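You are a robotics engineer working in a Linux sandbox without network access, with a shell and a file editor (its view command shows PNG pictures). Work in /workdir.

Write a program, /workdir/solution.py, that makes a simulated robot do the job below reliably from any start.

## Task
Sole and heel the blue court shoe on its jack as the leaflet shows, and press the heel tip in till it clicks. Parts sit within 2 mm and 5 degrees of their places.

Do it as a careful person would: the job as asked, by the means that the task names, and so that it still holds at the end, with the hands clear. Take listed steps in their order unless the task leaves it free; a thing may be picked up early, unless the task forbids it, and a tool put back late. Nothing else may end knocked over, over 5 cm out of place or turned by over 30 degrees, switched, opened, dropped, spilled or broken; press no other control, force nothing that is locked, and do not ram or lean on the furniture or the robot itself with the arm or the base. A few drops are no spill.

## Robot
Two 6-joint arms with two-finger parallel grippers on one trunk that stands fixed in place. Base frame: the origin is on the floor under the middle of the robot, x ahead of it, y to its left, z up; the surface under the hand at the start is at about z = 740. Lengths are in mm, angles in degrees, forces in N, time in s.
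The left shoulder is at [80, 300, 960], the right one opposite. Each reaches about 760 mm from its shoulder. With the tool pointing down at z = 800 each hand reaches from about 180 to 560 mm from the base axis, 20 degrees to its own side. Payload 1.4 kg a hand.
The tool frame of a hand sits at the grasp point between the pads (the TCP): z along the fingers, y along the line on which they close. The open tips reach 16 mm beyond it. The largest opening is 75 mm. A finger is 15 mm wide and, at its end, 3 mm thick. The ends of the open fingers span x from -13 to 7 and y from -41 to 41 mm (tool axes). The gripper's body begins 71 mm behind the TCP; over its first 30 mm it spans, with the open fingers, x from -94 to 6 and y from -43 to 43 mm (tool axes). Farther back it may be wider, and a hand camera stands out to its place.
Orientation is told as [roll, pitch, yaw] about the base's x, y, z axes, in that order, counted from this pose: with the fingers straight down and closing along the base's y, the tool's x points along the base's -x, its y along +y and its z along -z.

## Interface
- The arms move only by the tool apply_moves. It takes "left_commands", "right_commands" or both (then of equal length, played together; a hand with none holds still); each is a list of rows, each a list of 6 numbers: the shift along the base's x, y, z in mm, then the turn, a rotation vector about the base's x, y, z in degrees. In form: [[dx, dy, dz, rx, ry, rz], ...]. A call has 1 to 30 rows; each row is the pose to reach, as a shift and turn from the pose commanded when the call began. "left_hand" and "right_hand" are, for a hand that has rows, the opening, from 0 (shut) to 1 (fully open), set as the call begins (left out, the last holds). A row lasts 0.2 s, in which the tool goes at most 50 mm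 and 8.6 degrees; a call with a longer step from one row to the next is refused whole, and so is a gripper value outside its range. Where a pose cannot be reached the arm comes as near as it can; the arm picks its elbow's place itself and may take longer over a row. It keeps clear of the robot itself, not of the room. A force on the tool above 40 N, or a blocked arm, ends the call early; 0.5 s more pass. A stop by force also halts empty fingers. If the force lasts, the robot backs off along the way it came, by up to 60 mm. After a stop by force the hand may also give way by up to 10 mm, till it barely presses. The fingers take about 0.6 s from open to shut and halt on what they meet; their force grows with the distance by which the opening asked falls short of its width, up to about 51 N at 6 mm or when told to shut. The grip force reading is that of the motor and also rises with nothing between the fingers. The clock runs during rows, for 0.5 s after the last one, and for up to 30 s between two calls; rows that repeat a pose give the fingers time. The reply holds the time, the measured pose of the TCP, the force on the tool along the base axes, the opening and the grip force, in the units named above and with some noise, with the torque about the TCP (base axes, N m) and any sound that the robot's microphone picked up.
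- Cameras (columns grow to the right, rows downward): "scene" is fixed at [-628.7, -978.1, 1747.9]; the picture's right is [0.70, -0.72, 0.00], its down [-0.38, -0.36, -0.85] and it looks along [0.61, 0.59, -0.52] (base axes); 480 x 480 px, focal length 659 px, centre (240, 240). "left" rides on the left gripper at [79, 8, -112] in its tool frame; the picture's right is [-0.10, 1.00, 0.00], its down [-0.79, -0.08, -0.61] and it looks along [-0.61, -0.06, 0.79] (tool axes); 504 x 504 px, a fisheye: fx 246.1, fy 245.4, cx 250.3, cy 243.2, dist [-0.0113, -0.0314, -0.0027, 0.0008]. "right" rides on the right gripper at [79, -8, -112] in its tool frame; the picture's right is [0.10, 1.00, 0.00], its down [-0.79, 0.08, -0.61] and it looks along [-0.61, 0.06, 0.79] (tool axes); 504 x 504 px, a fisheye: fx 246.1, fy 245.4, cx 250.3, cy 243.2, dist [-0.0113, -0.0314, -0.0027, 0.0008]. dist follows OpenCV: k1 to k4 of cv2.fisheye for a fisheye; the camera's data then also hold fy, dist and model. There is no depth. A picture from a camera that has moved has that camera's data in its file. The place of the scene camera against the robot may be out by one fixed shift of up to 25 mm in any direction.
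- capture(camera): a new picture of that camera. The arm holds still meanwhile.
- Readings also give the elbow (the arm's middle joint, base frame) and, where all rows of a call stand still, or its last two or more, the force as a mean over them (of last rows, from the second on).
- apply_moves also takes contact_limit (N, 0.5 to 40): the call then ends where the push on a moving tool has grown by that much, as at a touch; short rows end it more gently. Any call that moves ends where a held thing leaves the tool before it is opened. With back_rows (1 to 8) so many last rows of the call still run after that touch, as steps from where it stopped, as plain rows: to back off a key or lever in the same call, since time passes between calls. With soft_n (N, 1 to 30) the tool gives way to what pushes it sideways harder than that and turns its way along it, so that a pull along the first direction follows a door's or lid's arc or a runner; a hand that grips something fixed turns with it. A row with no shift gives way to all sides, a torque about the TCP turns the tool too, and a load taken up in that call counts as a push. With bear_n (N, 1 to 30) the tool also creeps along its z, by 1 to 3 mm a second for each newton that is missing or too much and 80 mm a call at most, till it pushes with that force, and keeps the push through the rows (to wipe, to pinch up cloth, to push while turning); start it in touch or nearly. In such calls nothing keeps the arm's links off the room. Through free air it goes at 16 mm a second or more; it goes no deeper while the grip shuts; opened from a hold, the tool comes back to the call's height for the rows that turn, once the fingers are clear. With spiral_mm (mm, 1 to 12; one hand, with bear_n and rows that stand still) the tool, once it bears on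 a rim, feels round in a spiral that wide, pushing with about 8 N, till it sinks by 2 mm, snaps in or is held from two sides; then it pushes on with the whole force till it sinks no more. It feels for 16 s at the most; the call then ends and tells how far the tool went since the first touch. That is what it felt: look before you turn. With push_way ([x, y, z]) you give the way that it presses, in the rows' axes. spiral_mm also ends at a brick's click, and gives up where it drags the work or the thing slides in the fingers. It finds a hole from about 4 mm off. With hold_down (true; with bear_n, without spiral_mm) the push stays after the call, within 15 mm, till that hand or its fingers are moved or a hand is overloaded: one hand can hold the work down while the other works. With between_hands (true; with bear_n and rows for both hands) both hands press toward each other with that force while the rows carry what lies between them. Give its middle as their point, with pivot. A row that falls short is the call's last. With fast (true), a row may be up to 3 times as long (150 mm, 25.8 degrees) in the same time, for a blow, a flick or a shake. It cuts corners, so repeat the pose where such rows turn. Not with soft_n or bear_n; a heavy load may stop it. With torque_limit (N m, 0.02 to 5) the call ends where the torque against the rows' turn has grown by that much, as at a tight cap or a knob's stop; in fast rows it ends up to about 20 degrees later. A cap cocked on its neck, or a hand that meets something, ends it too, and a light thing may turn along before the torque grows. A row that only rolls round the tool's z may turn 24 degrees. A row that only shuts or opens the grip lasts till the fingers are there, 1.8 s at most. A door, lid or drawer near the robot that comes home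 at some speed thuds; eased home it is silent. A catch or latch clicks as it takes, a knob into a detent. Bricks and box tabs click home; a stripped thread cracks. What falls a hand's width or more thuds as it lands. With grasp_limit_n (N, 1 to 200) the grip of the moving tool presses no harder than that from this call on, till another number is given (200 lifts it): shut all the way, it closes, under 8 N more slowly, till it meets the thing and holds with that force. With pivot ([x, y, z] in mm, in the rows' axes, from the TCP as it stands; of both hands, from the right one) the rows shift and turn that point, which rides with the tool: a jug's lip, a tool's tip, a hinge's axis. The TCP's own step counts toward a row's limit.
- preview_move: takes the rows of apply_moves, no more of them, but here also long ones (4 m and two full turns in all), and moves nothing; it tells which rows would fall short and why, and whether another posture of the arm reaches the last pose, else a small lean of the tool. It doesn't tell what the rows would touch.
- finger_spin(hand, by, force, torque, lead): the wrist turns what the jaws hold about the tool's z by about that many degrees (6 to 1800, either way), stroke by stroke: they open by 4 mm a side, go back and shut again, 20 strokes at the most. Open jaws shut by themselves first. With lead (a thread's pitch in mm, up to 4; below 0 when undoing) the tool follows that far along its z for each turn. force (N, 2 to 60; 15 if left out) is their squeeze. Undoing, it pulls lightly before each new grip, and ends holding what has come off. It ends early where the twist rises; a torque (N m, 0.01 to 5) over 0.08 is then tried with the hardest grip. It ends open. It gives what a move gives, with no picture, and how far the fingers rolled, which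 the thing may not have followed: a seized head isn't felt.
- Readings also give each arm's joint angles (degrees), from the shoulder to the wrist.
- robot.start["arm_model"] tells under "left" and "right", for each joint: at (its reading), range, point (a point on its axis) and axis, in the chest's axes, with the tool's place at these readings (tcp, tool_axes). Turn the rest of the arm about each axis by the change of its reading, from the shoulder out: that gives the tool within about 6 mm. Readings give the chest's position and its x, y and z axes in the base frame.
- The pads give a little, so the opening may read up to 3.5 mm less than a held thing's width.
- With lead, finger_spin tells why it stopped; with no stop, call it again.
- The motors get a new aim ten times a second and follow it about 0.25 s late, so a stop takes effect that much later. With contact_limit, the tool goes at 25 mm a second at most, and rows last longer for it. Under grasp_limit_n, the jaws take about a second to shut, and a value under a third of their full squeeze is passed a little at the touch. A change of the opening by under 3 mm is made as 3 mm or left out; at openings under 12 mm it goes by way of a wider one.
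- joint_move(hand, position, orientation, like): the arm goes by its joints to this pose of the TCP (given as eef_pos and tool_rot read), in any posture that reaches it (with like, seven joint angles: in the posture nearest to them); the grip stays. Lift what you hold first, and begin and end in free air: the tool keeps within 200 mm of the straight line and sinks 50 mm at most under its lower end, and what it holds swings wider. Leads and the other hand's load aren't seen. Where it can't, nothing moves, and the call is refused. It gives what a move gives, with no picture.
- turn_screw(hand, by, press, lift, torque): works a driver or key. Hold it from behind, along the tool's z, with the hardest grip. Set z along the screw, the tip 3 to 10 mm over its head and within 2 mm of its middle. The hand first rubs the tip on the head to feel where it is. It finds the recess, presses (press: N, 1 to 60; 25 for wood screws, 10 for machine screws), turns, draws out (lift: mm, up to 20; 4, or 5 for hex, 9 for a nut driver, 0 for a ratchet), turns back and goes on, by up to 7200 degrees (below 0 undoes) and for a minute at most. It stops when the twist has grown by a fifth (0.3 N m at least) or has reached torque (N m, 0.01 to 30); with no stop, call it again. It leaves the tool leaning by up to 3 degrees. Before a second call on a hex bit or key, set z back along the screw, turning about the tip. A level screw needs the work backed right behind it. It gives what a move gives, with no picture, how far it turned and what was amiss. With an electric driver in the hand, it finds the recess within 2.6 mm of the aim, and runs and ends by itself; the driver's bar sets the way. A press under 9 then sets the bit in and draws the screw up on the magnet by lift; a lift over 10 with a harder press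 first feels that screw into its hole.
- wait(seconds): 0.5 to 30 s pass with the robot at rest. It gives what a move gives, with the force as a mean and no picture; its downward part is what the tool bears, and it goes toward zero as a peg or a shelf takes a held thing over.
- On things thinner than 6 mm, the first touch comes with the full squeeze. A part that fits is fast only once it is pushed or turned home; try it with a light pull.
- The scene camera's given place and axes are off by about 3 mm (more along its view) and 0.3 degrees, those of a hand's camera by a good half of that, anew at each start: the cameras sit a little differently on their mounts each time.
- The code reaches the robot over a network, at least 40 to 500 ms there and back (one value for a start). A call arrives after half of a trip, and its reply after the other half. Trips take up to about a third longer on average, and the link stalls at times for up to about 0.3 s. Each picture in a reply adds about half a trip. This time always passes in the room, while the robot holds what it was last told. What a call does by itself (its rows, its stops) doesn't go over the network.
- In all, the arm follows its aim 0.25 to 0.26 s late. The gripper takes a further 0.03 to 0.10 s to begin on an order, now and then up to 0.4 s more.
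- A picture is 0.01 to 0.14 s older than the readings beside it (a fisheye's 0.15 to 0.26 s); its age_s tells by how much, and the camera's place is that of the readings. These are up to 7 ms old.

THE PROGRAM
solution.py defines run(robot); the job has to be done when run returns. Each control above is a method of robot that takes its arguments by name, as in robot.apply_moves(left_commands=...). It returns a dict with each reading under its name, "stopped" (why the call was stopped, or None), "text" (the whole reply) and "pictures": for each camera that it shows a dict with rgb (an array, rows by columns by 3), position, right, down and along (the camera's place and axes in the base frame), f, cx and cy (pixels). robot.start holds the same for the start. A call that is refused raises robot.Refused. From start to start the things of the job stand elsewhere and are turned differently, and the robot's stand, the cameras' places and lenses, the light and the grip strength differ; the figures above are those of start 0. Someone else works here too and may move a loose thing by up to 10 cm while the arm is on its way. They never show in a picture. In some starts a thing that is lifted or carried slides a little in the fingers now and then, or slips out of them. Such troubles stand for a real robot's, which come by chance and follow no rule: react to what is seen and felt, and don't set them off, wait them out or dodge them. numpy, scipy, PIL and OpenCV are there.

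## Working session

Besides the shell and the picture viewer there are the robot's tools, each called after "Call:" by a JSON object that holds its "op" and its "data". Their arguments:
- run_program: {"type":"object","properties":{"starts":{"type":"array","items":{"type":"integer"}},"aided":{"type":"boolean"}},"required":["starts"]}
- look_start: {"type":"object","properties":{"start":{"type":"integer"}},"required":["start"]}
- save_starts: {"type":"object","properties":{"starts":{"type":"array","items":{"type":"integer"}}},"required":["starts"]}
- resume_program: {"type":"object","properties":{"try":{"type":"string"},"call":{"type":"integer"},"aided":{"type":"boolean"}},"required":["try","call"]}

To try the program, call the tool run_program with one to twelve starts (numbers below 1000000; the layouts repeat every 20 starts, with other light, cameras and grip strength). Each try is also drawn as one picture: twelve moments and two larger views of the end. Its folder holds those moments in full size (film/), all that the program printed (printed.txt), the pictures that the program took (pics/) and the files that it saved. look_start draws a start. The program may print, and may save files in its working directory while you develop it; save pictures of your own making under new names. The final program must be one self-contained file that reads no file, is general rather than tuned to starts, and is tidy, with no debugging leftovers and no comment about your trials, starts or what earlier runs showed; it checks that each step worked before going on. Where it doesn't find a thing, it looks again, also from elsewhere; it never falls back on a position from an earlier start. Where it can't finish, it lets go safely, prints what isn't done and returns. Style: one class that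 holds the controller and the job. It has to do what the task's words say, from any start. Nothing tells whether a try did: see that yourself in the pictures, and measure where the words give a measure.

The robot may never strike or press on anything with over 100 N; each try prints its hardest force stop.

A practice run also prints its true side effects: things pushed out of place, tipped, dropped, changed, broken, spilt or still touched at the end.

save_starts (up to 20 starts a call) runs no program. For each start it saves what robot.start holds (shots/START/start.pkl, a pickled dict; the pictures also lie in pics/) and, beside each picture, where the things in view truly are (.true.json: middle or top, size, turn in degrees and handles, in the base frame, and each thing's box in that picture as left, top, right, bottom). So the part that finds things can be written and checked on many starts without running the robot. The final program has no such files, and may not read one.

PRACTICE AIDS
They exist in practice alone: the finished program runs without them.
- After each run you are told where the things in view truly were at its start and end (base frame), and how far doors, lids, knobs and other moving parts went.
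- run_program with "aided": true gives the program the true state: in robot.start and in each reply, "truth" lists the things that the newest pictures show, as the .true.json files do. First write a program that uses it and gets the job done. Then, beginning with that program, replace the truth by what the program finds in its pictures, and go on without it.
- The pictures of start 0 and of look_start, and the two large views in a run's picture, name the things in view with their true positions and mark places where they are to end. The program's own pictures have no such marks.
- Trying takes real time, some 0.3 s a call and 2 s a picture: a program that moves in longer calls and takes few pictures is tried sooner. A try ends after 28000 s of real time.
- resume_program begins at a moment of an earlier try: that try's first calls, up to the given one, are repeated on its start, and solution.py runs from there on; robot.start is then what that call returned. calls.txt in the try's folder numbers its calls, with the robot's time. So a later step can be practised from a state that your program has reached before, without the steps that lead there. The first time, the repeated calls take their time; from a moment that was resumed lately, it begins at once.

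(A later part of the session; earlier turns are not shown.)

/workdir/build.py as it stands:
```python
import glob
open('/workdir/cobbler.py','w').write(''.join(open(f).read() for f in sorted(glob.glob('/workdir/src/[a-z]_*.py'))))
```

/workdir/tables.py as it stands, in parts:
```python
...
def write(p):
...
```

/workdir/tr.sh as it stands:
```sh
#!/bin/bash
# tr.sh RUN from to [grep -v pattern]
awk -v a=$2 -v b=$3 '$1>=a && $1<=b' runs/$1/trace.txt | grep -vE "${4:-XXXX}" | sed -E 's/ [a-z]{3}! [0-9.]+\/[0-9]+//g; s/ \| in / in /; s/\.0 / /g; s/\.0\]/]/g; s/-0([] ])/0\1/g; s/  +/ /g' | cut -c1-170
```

```bash
cd /workdir; grep -E "MISHAP" runs/021_*/trace.txt | grep -v -E "start7[67]"; ./tr.sh 021_start72 366 437 "glide|fingers" | cut -c1-150; ./tr.sh 021_start60 305 322 "glide|fingers" | cut -c1-150
```

```text
runs/021_start60/trace.txt:315 MISHAP the tip is not seen where it was
runs/021_start72/trace.txt:227 MISHAP the heel has left the fingers
runs/021_start72/trace.txt:253 MISHAP the heel has left the fingers
runs/021_start72/trace.txt:410 MISHAP the tip does not sit in its holder
runs/021_start72/trace.txt:437 MISHAP the left arm was stopped on its way
runs/021_start72/trace.txt:509 MISHAP the tip has not clicked
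runs/021_start72/trace.txt:562 MISHAP the left hand finds no free way
366 slide r [0.1 -0.7 35] miss [-0.6 0.9 -2.1] F [0 0 0]
367 look r tip 0.75/60 in [0.7 0.3 -0.2] [-1 0 -1] | T [416 -282 781] t35 h-176
367 ADVANCE tip
367 FIT tip holder
368 travel r [290 -173 820] miss [0 -3 -2] 0.0s
369 look r tip 0.72/60 in [0.9 0.2 -0.5] [-1 1 -1] | T [297 -177 798] t2 h-58
371 look r sho 0.58/21 tip 0.69/59 in [1 0.1 -0.8] [-1 1 -1] | T [295 -174 788] t1 h-57
372 slide r [2 -0.2 -6] miss [-0.8 0.1 -0.8] F [-1 1 0]
373 look r sho 0.65/20 tip 0.74/60 in [1.2 0 -1.2] [-1 1 -1] | T [296 -173 782] t1 h-57
373 THREAD tip
378 look r sho 0.69/20 tip 0.72/59 in [1.4 -0.1 -1.5] [-1 1 -1] | T [297 -174 778] t1 h-57
379 slide r [0 -0.4 -8.1] miss [1.4 0.6 3.8] F [1 0 5]
380 look r sho 0.70/19 tip 0.78/58 in [1.5 -0.2 -1.7] [-1 1 -1] | T [298 -174 774] t1 h-57
381 push [291.5 -174.7 794] F [0 0 6] 31.9
382 push [291.7 -175.4 793.3] F [0 -1 10] 31.9
383 look r sho 0.63/25 tip 0.77/59 in [1.6 -0.3 -2] [-1 1 -1] | T [298 -174 774] t1 h-57
384 slide r [0 0 9] miss [-3 0.1 -1.8] F [-1 -1 -1]
385 look r sho 0.63/20 tip 0.79/58 in [1.7 -0.2 -2.2] [-1 1 -1] | T [295 -174 780] t1 h-57
387 look r sho 0.66/20 tip 0.74/58 in [1.8 -0.3 -2.4] [-1 1 -1] | T [298 -175 780] t2 h-57
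388 slide r [0.2 0.3 -8.7] miss [0.3 0.3 3.1] F [1 0 5]
389 look r sho 0.73/19 tip 0.75/58 in [1.9 -0.3 -2.6] [-1 1 -1] | T [298 -175 774] t2 h-57
390 push [291.8 -175.1 793.8] F [0 0 6] 31.9
391 push [291.6 -175.3 793.5] F [1 1 10] 31.9
392 look r tip 0.76/59 in [2 -0.3 -2.7] [-1 1 -1] | T [298 -175 774] t2 h-57
393 slide r [0 0 9] miss [1.4 1.6 0.7] F [2 1 -1]
394 look r sho 0.52/22 tip 0.79/58 in [2.1 -0.3 -2.9] [-1 1 -1] | T [300 -174 783] t2 h-57
399 look r sho 0.66/20 tip 0.75/59 in [2.2 -0.3 -3.1] [-1 1 -1] | T [298 -176 779] t2 h-57
400 slide r [-0.2 -0.1 -7.5] miss [0.1 0.1 2.9] F [-1 0 3]
401 look r sho 0.70/19 tip 0.73/58 in [2 -0.5 -3.1] [-2 1 -1] | T [298 -176 774] t2 h-57
402 push [291 -176.5 794.2] F [0 0 5] 31.9
403 push [291.4 -177.2 793.5] F [0 0 9] 31.9
404 look r sho 0.66/25 tip 0.71/59 in [2.1 -0.5 -3.1] [-2 1 -1] | T [298 -176 774] t2 h-57
405 slide r [0.2 1.8 -10.8] miss [0.6 0.3 10.5] F [-3 -1 10]
406 look r sho 0.74/18 tip 0.77/59 in [2.1 -0.5 -3.1] [-2 2 -1] | T [298 -176 774] t2 h-57
407 slide r [-0.5 -0.2 -13.4] miss [0.3 0.2 13.1] F [-1 0 14]
408 look r sho 0.60/22 tip 0.75/59 in [2.1 -0.5 -3.1] [-2 2 -2] | T [298 -176 774] t2 h-56
409 slide r [0 0.1 -18.2] miss [0.1 0.4 17.7] F [0 -4 20]
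410 look r sho 0.61/22 tip 0.76/59 in [2.1 -0.5 -3.2] [-3 2 -2] | T [298 -175 774] t2 h-56
410 MISHAP the tip does not sit in its holder
410 RETREAT
411 slide r [0 0 45] miss [0.9 0.1 -1.3] F [0 0 -1]
411 FIND_IN_HAND tip
412 travel l [226 -84 913] miss [-1 0 5] 0.7s
413 look l in [2.1 -0.5 -3.2] [-3 2 -2] | T [300 -174 817] t2 h-56
414 look r tip 0.87/59 in [2.1 -0.5 -3.1] [-3 2 -2] | T [300 -174 817] t2 h-56
414 identify tip score 0.66/105 at [295 -176 822] t2 h-56 3.2s
415 look l tip 0.60/42 in [0 0.8 1.6] [0 0 -1] | T [301 -174 817] t2 h-56
416 look r tip 0.76/60 in [-0.2 0.3 1.5] [-1 0 -1] | T [301 -174 817] t2 h-56
416 ADVANCE tip
417 travel l [340 300 970] miss [-2 -1 -2] 0.6s
417 FIT tip holder
418 travel r [293 -172 819] miss [-1 0 -1] 0.0s
419 look r tip 0.70/60 in [-0.2 0.2 1.4] [-1 0 -1] | T [295 -173 797] t2 h-117
421 look r tip 0.62/60 in [-0.1 0.2 1.3] [-1 0 -1] | T [294 -172 786] t1 h-117
422 slide r [1.9 0.3 -4.7] miss [-0.7 0 -0.5] F [0 0 1]
423 look r tip 0.67/60 in [-0.1 0.2 1.2] [-1 0 -1] | T [295 -172 780] t1 h-117
423 THREAD tip
428 look r tip 0.57/60 in [-0.1 0.2 1.1] [-1 0 -1] | T [296 -173 777] t1 h-117
429 slide r [-0.1 0.3 -8.1] miss [-0.8 0.2 -0.3] F [0 0 1]
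430 look r tip 0.57/60 in [0 0.2 1] [-1 0 -1] | T [295 -172 768] t1 h-117
431 slide r [0.7 -0.4 -8.2] miss [0 0.5 2.1] F [-2 -1 5]
432 look r tip 0.65/60 in [0 0.1 0.8] [-1 0 0] | T [296 -171 762] t1 h-117
432 RELEASE tip
434 slide r [0 0 35] miss [0.8 1.3 0.5] F [1 0 -1]
435 look r tip 0.90/74 | at [291 -174 768] t0 h-117 | T [296 -171 762] t0 h-117
435 ADVANCE tip
436 travel r [340 -300 970] miss [-2 2 -4] 0.0s
436 PICK tip left way [0.34 0.00 -0.94] close [0.00 1.00 0.00] at [-5 0 49] width 34.9
437 REPLY ['left hand out of reach, approached as far as the arm can: row 18 (row 18: the arm would me']
437 MISHAP the left arm was stopped on its way
437 RETREAT
437 FIND tip
437 CONFIRM tip
305 look r sho 0.63/19 pla 0.89/96 | at [521 -29 884] t1 h1 off [-0.2 0.4 0.2 -0.2 0.7 0.5] r[0.3 -0.8 0.7] | T [517 -31 884] t1 h0
305 ADVANCE plate
305 MOUNT tip clock 547.3 real 1176
305 RETREAT
305 FIND tip
305 CONFIRM tip
306 REPLY ['head pan, tilt: [-8.8, 64.5]']
306 travel l [340 300 970] miss [2 -1 -5] 0.0s
307 REPLY ['head pan, tilt: [-8.8, 64.5]']
307 travel r [392 -300 791] miss [-1 3 -1] 0.4s
308 look r | | T [321 -311 750] t180 h25
309 REPLY ['head pan, tilt: [-8.8, 64.5]']
309 travel r [355 -273 803] miss [0 -1 -1] 0.4s
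310 look r | | T [321 -311 750] t180 h25
311 REPLY ['head pan, tilt: [-8.8, 64.5]']
311 travel r [371 -276 800] miss [0 -2 -1] 0.0s
312 look r | | T [321 -311 750] t180 h25
312 identify tip score 0.78/330 at [330 -312 743] t179 h26 3.1s
313 look r tip 0.77/115 | at [330 -312 744] t179 h34 | T [321 -311 750] t180 h25
313 ADVANCE tip
313 PICK tip right way [0.00 0.09 1.00] close [-1.00 0.00 0.00] at [-1 0 44] width 34.8
314 REPLY ['head pan, tilt: [-8.8, 64.5]']
314 travel r [330 -311 804] miss [2 1 2] 0.5s
315 look r | at [330 -312 744] t179 h34 | T [348 -298 750] t180 h20
315 MISHAP the tip is not seen where it was
315 RETREAT
315 FIND tip
315 CONFIRM tip
316 REPLY ['head pan, tilt: [-8.8, 64.5]']
316 travel r [346 -255 795] miss [0 -3 2] 0.0s
317 look r | | T [348 -298 750] t180 h20
318 REPLY ['head pan, tilt: [-8.8, 64.5]']
318 travel r [352 -268 790] miss [-1 0 -1] 0.0s
319 look r | | T [348 -298 750] t180 h20
320 REPLY ['head pan, tilt: [-8.8, 64.5]']
320 travel r [371 -317 785] miss [1 2 3] 0.5s
321 look r | | T [348 -298 750] t180 h20
321 identify tip score 0.85/334 at [357 -298 743] t179 h-161 3.8s
322 look r tip 0.89/112 | at [357 -298 743] t179 h-155 | T [348 -298 750] t180 h20
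322 ADVANCE tip
322 PICK tip right way [0.00 0.09 1.00] close [-1.00 0.00 0.00] at [-1 0 44] width 34.8
```

```bash
cd /workdir; python3 build.py; cat src/b_a_tables.py | cut -c1-150 | head -30; sed -n 12,90p src/b_b_shapes.py; awk '{ if (length($0)>135) c++ } END {print c, NR}' cobbler.py; python3 -m pyflakes cobbler.py 2>&1 | head; cat wrapper.py; cat fake.py
```

```text
# ---------------------------------------------------------------- shapes of the shoe and its parts
# Every part is given in its final place. The origin lies on the post's axis at the heel seat,
# x runs from the toe to the heel and z up.

ARCH = np.array([-126.85, -31.73, 39.4])  # x of both bends and the rise between them
PINS = np.array([  # x, y and top of the three locating pins
    (-182.05, 2.82, 50.55), (-148.03, 2.82, 50.71), (-95.99, -3.06, 34.39)])
PIN = np.array([1.97, 1.09, 1.53])  # radius, radius at the top, length of the taper
POST = np.array([  # half sizes, half sizes at the top, heights of chamfer and top, bore
    6.05, 4.07, 4.82, 3.19, 38.6, 41.81, 1.92])
HOLES = np.array([2.43, 6.3, 4.3])  # radius of a pin hole, half sizes of a slot
RIM = np.array([2.5])  # height of the rim round the insole
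HEEL = np.array([  # D-shaped sections from the seat up; the last is also that of plate and tip
    (-29.07, -13.86, 27.1, 28.04, 27.4, 0.78), (-24.51, -10.43, 23.35, 23.87, 23.28, 0.78),
    (-21.28, -8.4, 20.14, 20.48, 20.17, 0.77), (-18.86, -8.01, 17.69, 17.21, 17.96, 0.75),
    (-18.1, -10.1, 16.72, 17.45, 16.96, 0.76)])
TIP_PIN = np.array([1.54, 12, 1])  # radius, length, length of the point
TIP_BEVEL = .95
HOLDER = np.array([10.9, 10.9, 15.3, 2.34])  # half sizes, height, radius of the hole
INSOLE = np.array([  # outlines, counter-clockwise
    (-190, -8.8), (-185.6, -10.1), (-181.7, -12.1), (-178.4, -15), (-174.3, -16.6), (-169.9, -17.1), (-165.8, -17.9),
    (-161.7, -20), (-157.8, -21.6), (-153.9, -23.5), (-149.9, -23.2), (-145.6, -23.6), (-141.2, -23.9),
    (-137.4, -26), (-133.1, -27.5), (-128.9, -26.7), (-124.8, -25.2), (-120.4, -25.5), (-116, -26.1),
    (-111.8, -25.2), (-107.5, -24.3), (-103.5, -22.4), (-99.4, -21.9), (-95.3, -22.2), (-91.5, -20.6),
    (-87.6, -18.7), (-83.5, -17.3), (-79.2, -15.8), (-75.2, -16.7), (-71.1, -17.5), (-66.8, -16.3), (-62.7, -14.8),
    (-58.4, -14.3), (-54.2, -15.4), (-49.8, -15), (-45.6, -13.9), (-41.3, -13), (-37.1, -12.3), (-32.8, -13.1),
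    (-28.5, -14.3), (-24.5, -13.9), (-20.2, -12.7), (-15.8, -12.7), (-11.4, -14), (-2.9, -12.1), (-5.5, -3),
    (-10.5, -1.5), (-9, 2.4), (-4.1, 5.8), (-6.9, 11.1), (-11.8, 12.9), (-15.7, 14.2), (-20, 13.7), (-24.1, 12.4),

def ring(outline, z, arched=False):
    if not arched:
        return np.c_[outline, np.full(len(outline), z)]
    corners = []
    for a, b in zip(outline, np.roll(outline, -1, 0)):
        bends = sorted((x for x in ARCH[:2] if (a[0] - x) * (b[0] - x) < 0), key=lambda x: abs(x - a[0]))
        corners += [a] + [a + (b - a) * (x - a[0]) / (b[0] - a[0]) for x in bends]
    return np.c_[corners, z + arch(np.array(corners)[:, 0])]


def circle(x, y, radius):
    a = np.arange(12) * 30 * DEG
    return np.c_[x + radius * np.cos(a), y + radius * np.sin(a)]


def rectangle(a, b):
    return np.array([(a, b), (-a, b), (-a, -b), (a, -b)], float)


def dee(front, middle, back, half, front_half, power, inset=0):
    a, front, back, half, front_half = np.arange(-90, 91, 15) * DEG, front + inset, back - inset, half - inset, front_half - inset
    curve = np.c_[middle + (back - middle) * np.abs(np.cos(a)) ** power, half * np.sign(a) * np.abs(np.sin(a)) ** power]
    return np.r_[[(front, -front_half)], curve, [(front, front_half)]]


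def upward(corners):
    step = np.roll(corners, -1, 0) - corners
    return unit(Z - X * (step[:, 2] / (step[:, 0] + 1e-9))[:, None])


def solid(rings, weights, kind=BOLD):
    """Edges (ends, normals of both faces, weight, kind) and triangles of a body through rings, bottom first."""
    a = np.array(rings)
    b, n = np.roll(a, -1, 1), a.shape[1]
    sides = unit(np.cross(b[:-1] + b[1:] - a[:-1] - a[1:], a[1:] + b[1:] - a[:-1] - b[:-1]))
    faces = np.r_[[-upward(a[0])], sides, [upward(a[-1])]]
    edges = [np.c_[a[k], b[k], faces[k], faces[k + 1], [(w, kind)] * n] for k, w in enumerate(weights)]
    edges += [np.c_[a[k], a[k + 1], np.roll(s, 1, 0), s, [(weights[k + 1], kind)] * n] for k, s in enumerate(sides)]
    quads = [(a[k], b[k], b[k + 1], a[k + 1]) for k in range(len(sides))]
    for k in (0, -1):
        spine = a[k, :, 1].mean() * Y
        quads.append((a[k], b[k], b[k] * [1, 0, 1] + spine, a[k] * [1, 0, 1] + spine))
    return np.vstack(edges), np.vstack([np.stack([q[0], q[k], q[k + 1]], 1) for q in quads for k in (1, 2)])


def marking(corners, weight=1., side=1):
    """A line on a face that looks up (side 1) or down (side -1); counter-clockwise round what counts as the thing."""
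    normal, corners = side * upward(corners[::side]), corners[::side]
    return np.c_[corners, np.roll(corners, -1, 0), normal, normal, [(weight, MARK)] * len(corners)], np.zeros((0, 3, 3))


def mesh(pieces):
    """Points along the edges of these pieces, and the triangles that hide what is behind them."""
    edges, triangles = (np.vstack(x) for x in zip(*pieces))
    edges = edges[edges[:, 12] > 0]
    length = np.linalg.norm(edges[:, 3:6] - edges[:, :3], axis=1)
    count = np.maximum(1, np.round(length / 1.71)).astype(int)
    i = np.repeat(np.arange(len(edges)), count)
    share = (np.arange(len(i)) - (np.cumsum(count) - count)[i] + .5) / count[i]
    start, end, first, second, (weight, kind) = *edges[i, :12].reshape(-1, 4, 3).swapaxes(0, 1), edges[i, 12:].T
    along, points = unit(end - start), start + (end - start) * share[:, None]
    area = np.linalg.norm(np.cross(triangles[:, 1] - triangles[:, 0], triangles[:, 2] - triangles[:, 0]), axis=1)
    return Record(points=points, along=along, normals=np.array([first, second]), weight=weight, kind=kind,
                  outward=np.where((kind == MARK)[:, None], np.cross(along, first), first + second),
                  sharp=((first * second).sum(1) < .8) | (kind == MARK), length=(length / count)[i],
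                  triangles=triangles[area > .05], middle=(points.min(0) + points.max(0)) / 2)


def holes(name, outlines, arched):
    return [marking(ring(outline, z, arched)[::-1], 1.5, side)
            for outline in outlines for z, side in zip(FACES[name], (-1, 1))]


def shape(name):
    slot, eyes = rectangle(*HOLES[1:]), [circle(x, y, HOLES[0]) for x, y, _ in PINS]
    flat = {'shank': (SHANK, [eyes[2], slot]), 'cork': (CORK, eyes[:2]), 'sole': (SOLE, eyes + [slot]),
            'tread': (TREAD, eyes[:2]), 'plate': (dee(*HEEL[-1]), [slot])}
    if name in flat:
5 1808
python3.13: No module named pyflakes
import sys; sys.path.insert(0,'/workdir')
from tracing import *
def run(robot):
    c=Traced(Logged(robot)); guarded(c,c.work)
import sys,os; sys.path.insert(0,'/workdir'); from harness import *
import solution; os.chdir('/tmp')
for n in sys.argv[1:]:
    t=time.time(); r=Fake(n); solution.run(r); print(n,'clock %.0f cpu %.1f'%(r.clock,time.time()-t))
```

```bash
cd /workdir; head -c 600 runs/021_start60/calls.txt; ls runs/021_start60 | head -20; python3 - <<'EOF'
s=open('src/a_geometry.py').read()
if not s.startswith('"""'):
    open('src/a_geometry.py','w').write('''"""Sole and heel the court shoe: shank, cork, sole, tread, heel, plate and tip go on in the leaflet's order.

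The hands' cameras are matched with edge models of the shoe and its parts. One Kalman filter holds the things' poses
together with the errors of the arms' readings, so every grip and every fit is steered by what is seen.
Lengths are in mm; joint angles are in radians, other angles mostly in degrees.
"""
'''+s)
EOF
python3 build.py; cp cobbler.py solution.py; timeout 300 python3 fake.py 3 | tail -5
```

```text
1 3.1 s apply_moves
2 3.5 s capture
3 8.2 s joint_move
4 11.2 s apply_moves
5 14.5 s apply_moves
6 14.8 s capture
7 19.7 s joint_move
8 21.3 s apply_moves
9 21.6 s capture
10 24.3 s apply_moves
11 24.6 s capture
12 28.0 s apply_moves
13 28.3 s capture
14 31.2 s apply_moves
15 31.5 s capture
16 35.9 s apply_moves
17 36.2 s capture
18 39.9 s apply_moves
19 40.2 s capture
20 53.1 s apply_moves
21 53.4 s capture
22 56.8 s apply_moves
23 59.7 s apply_moves
24 60.1 s capture
25 63.8 s apply_moves
26 64.1 s capture
27 66.7 s apply_moves
28 67.1 s capture
29 69.7 s apply_moves
30 70.0 s capture
31 74.calls.txt
est.pk
film
film.png
log.pk
pics
printed.txt
solution.py
state111.pk
state124.pk
state147.pk
state160.pk
state193.pk
state207.pk
state229.pk
state242.pk
state267.pk
state281.pk
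state305.pk
state313.pk
Stopping: the shoe is not to be seen.
Not done: shank, cork, sole, tread, heel, plate, tip.
3 clock 61 cpu 27.8
```

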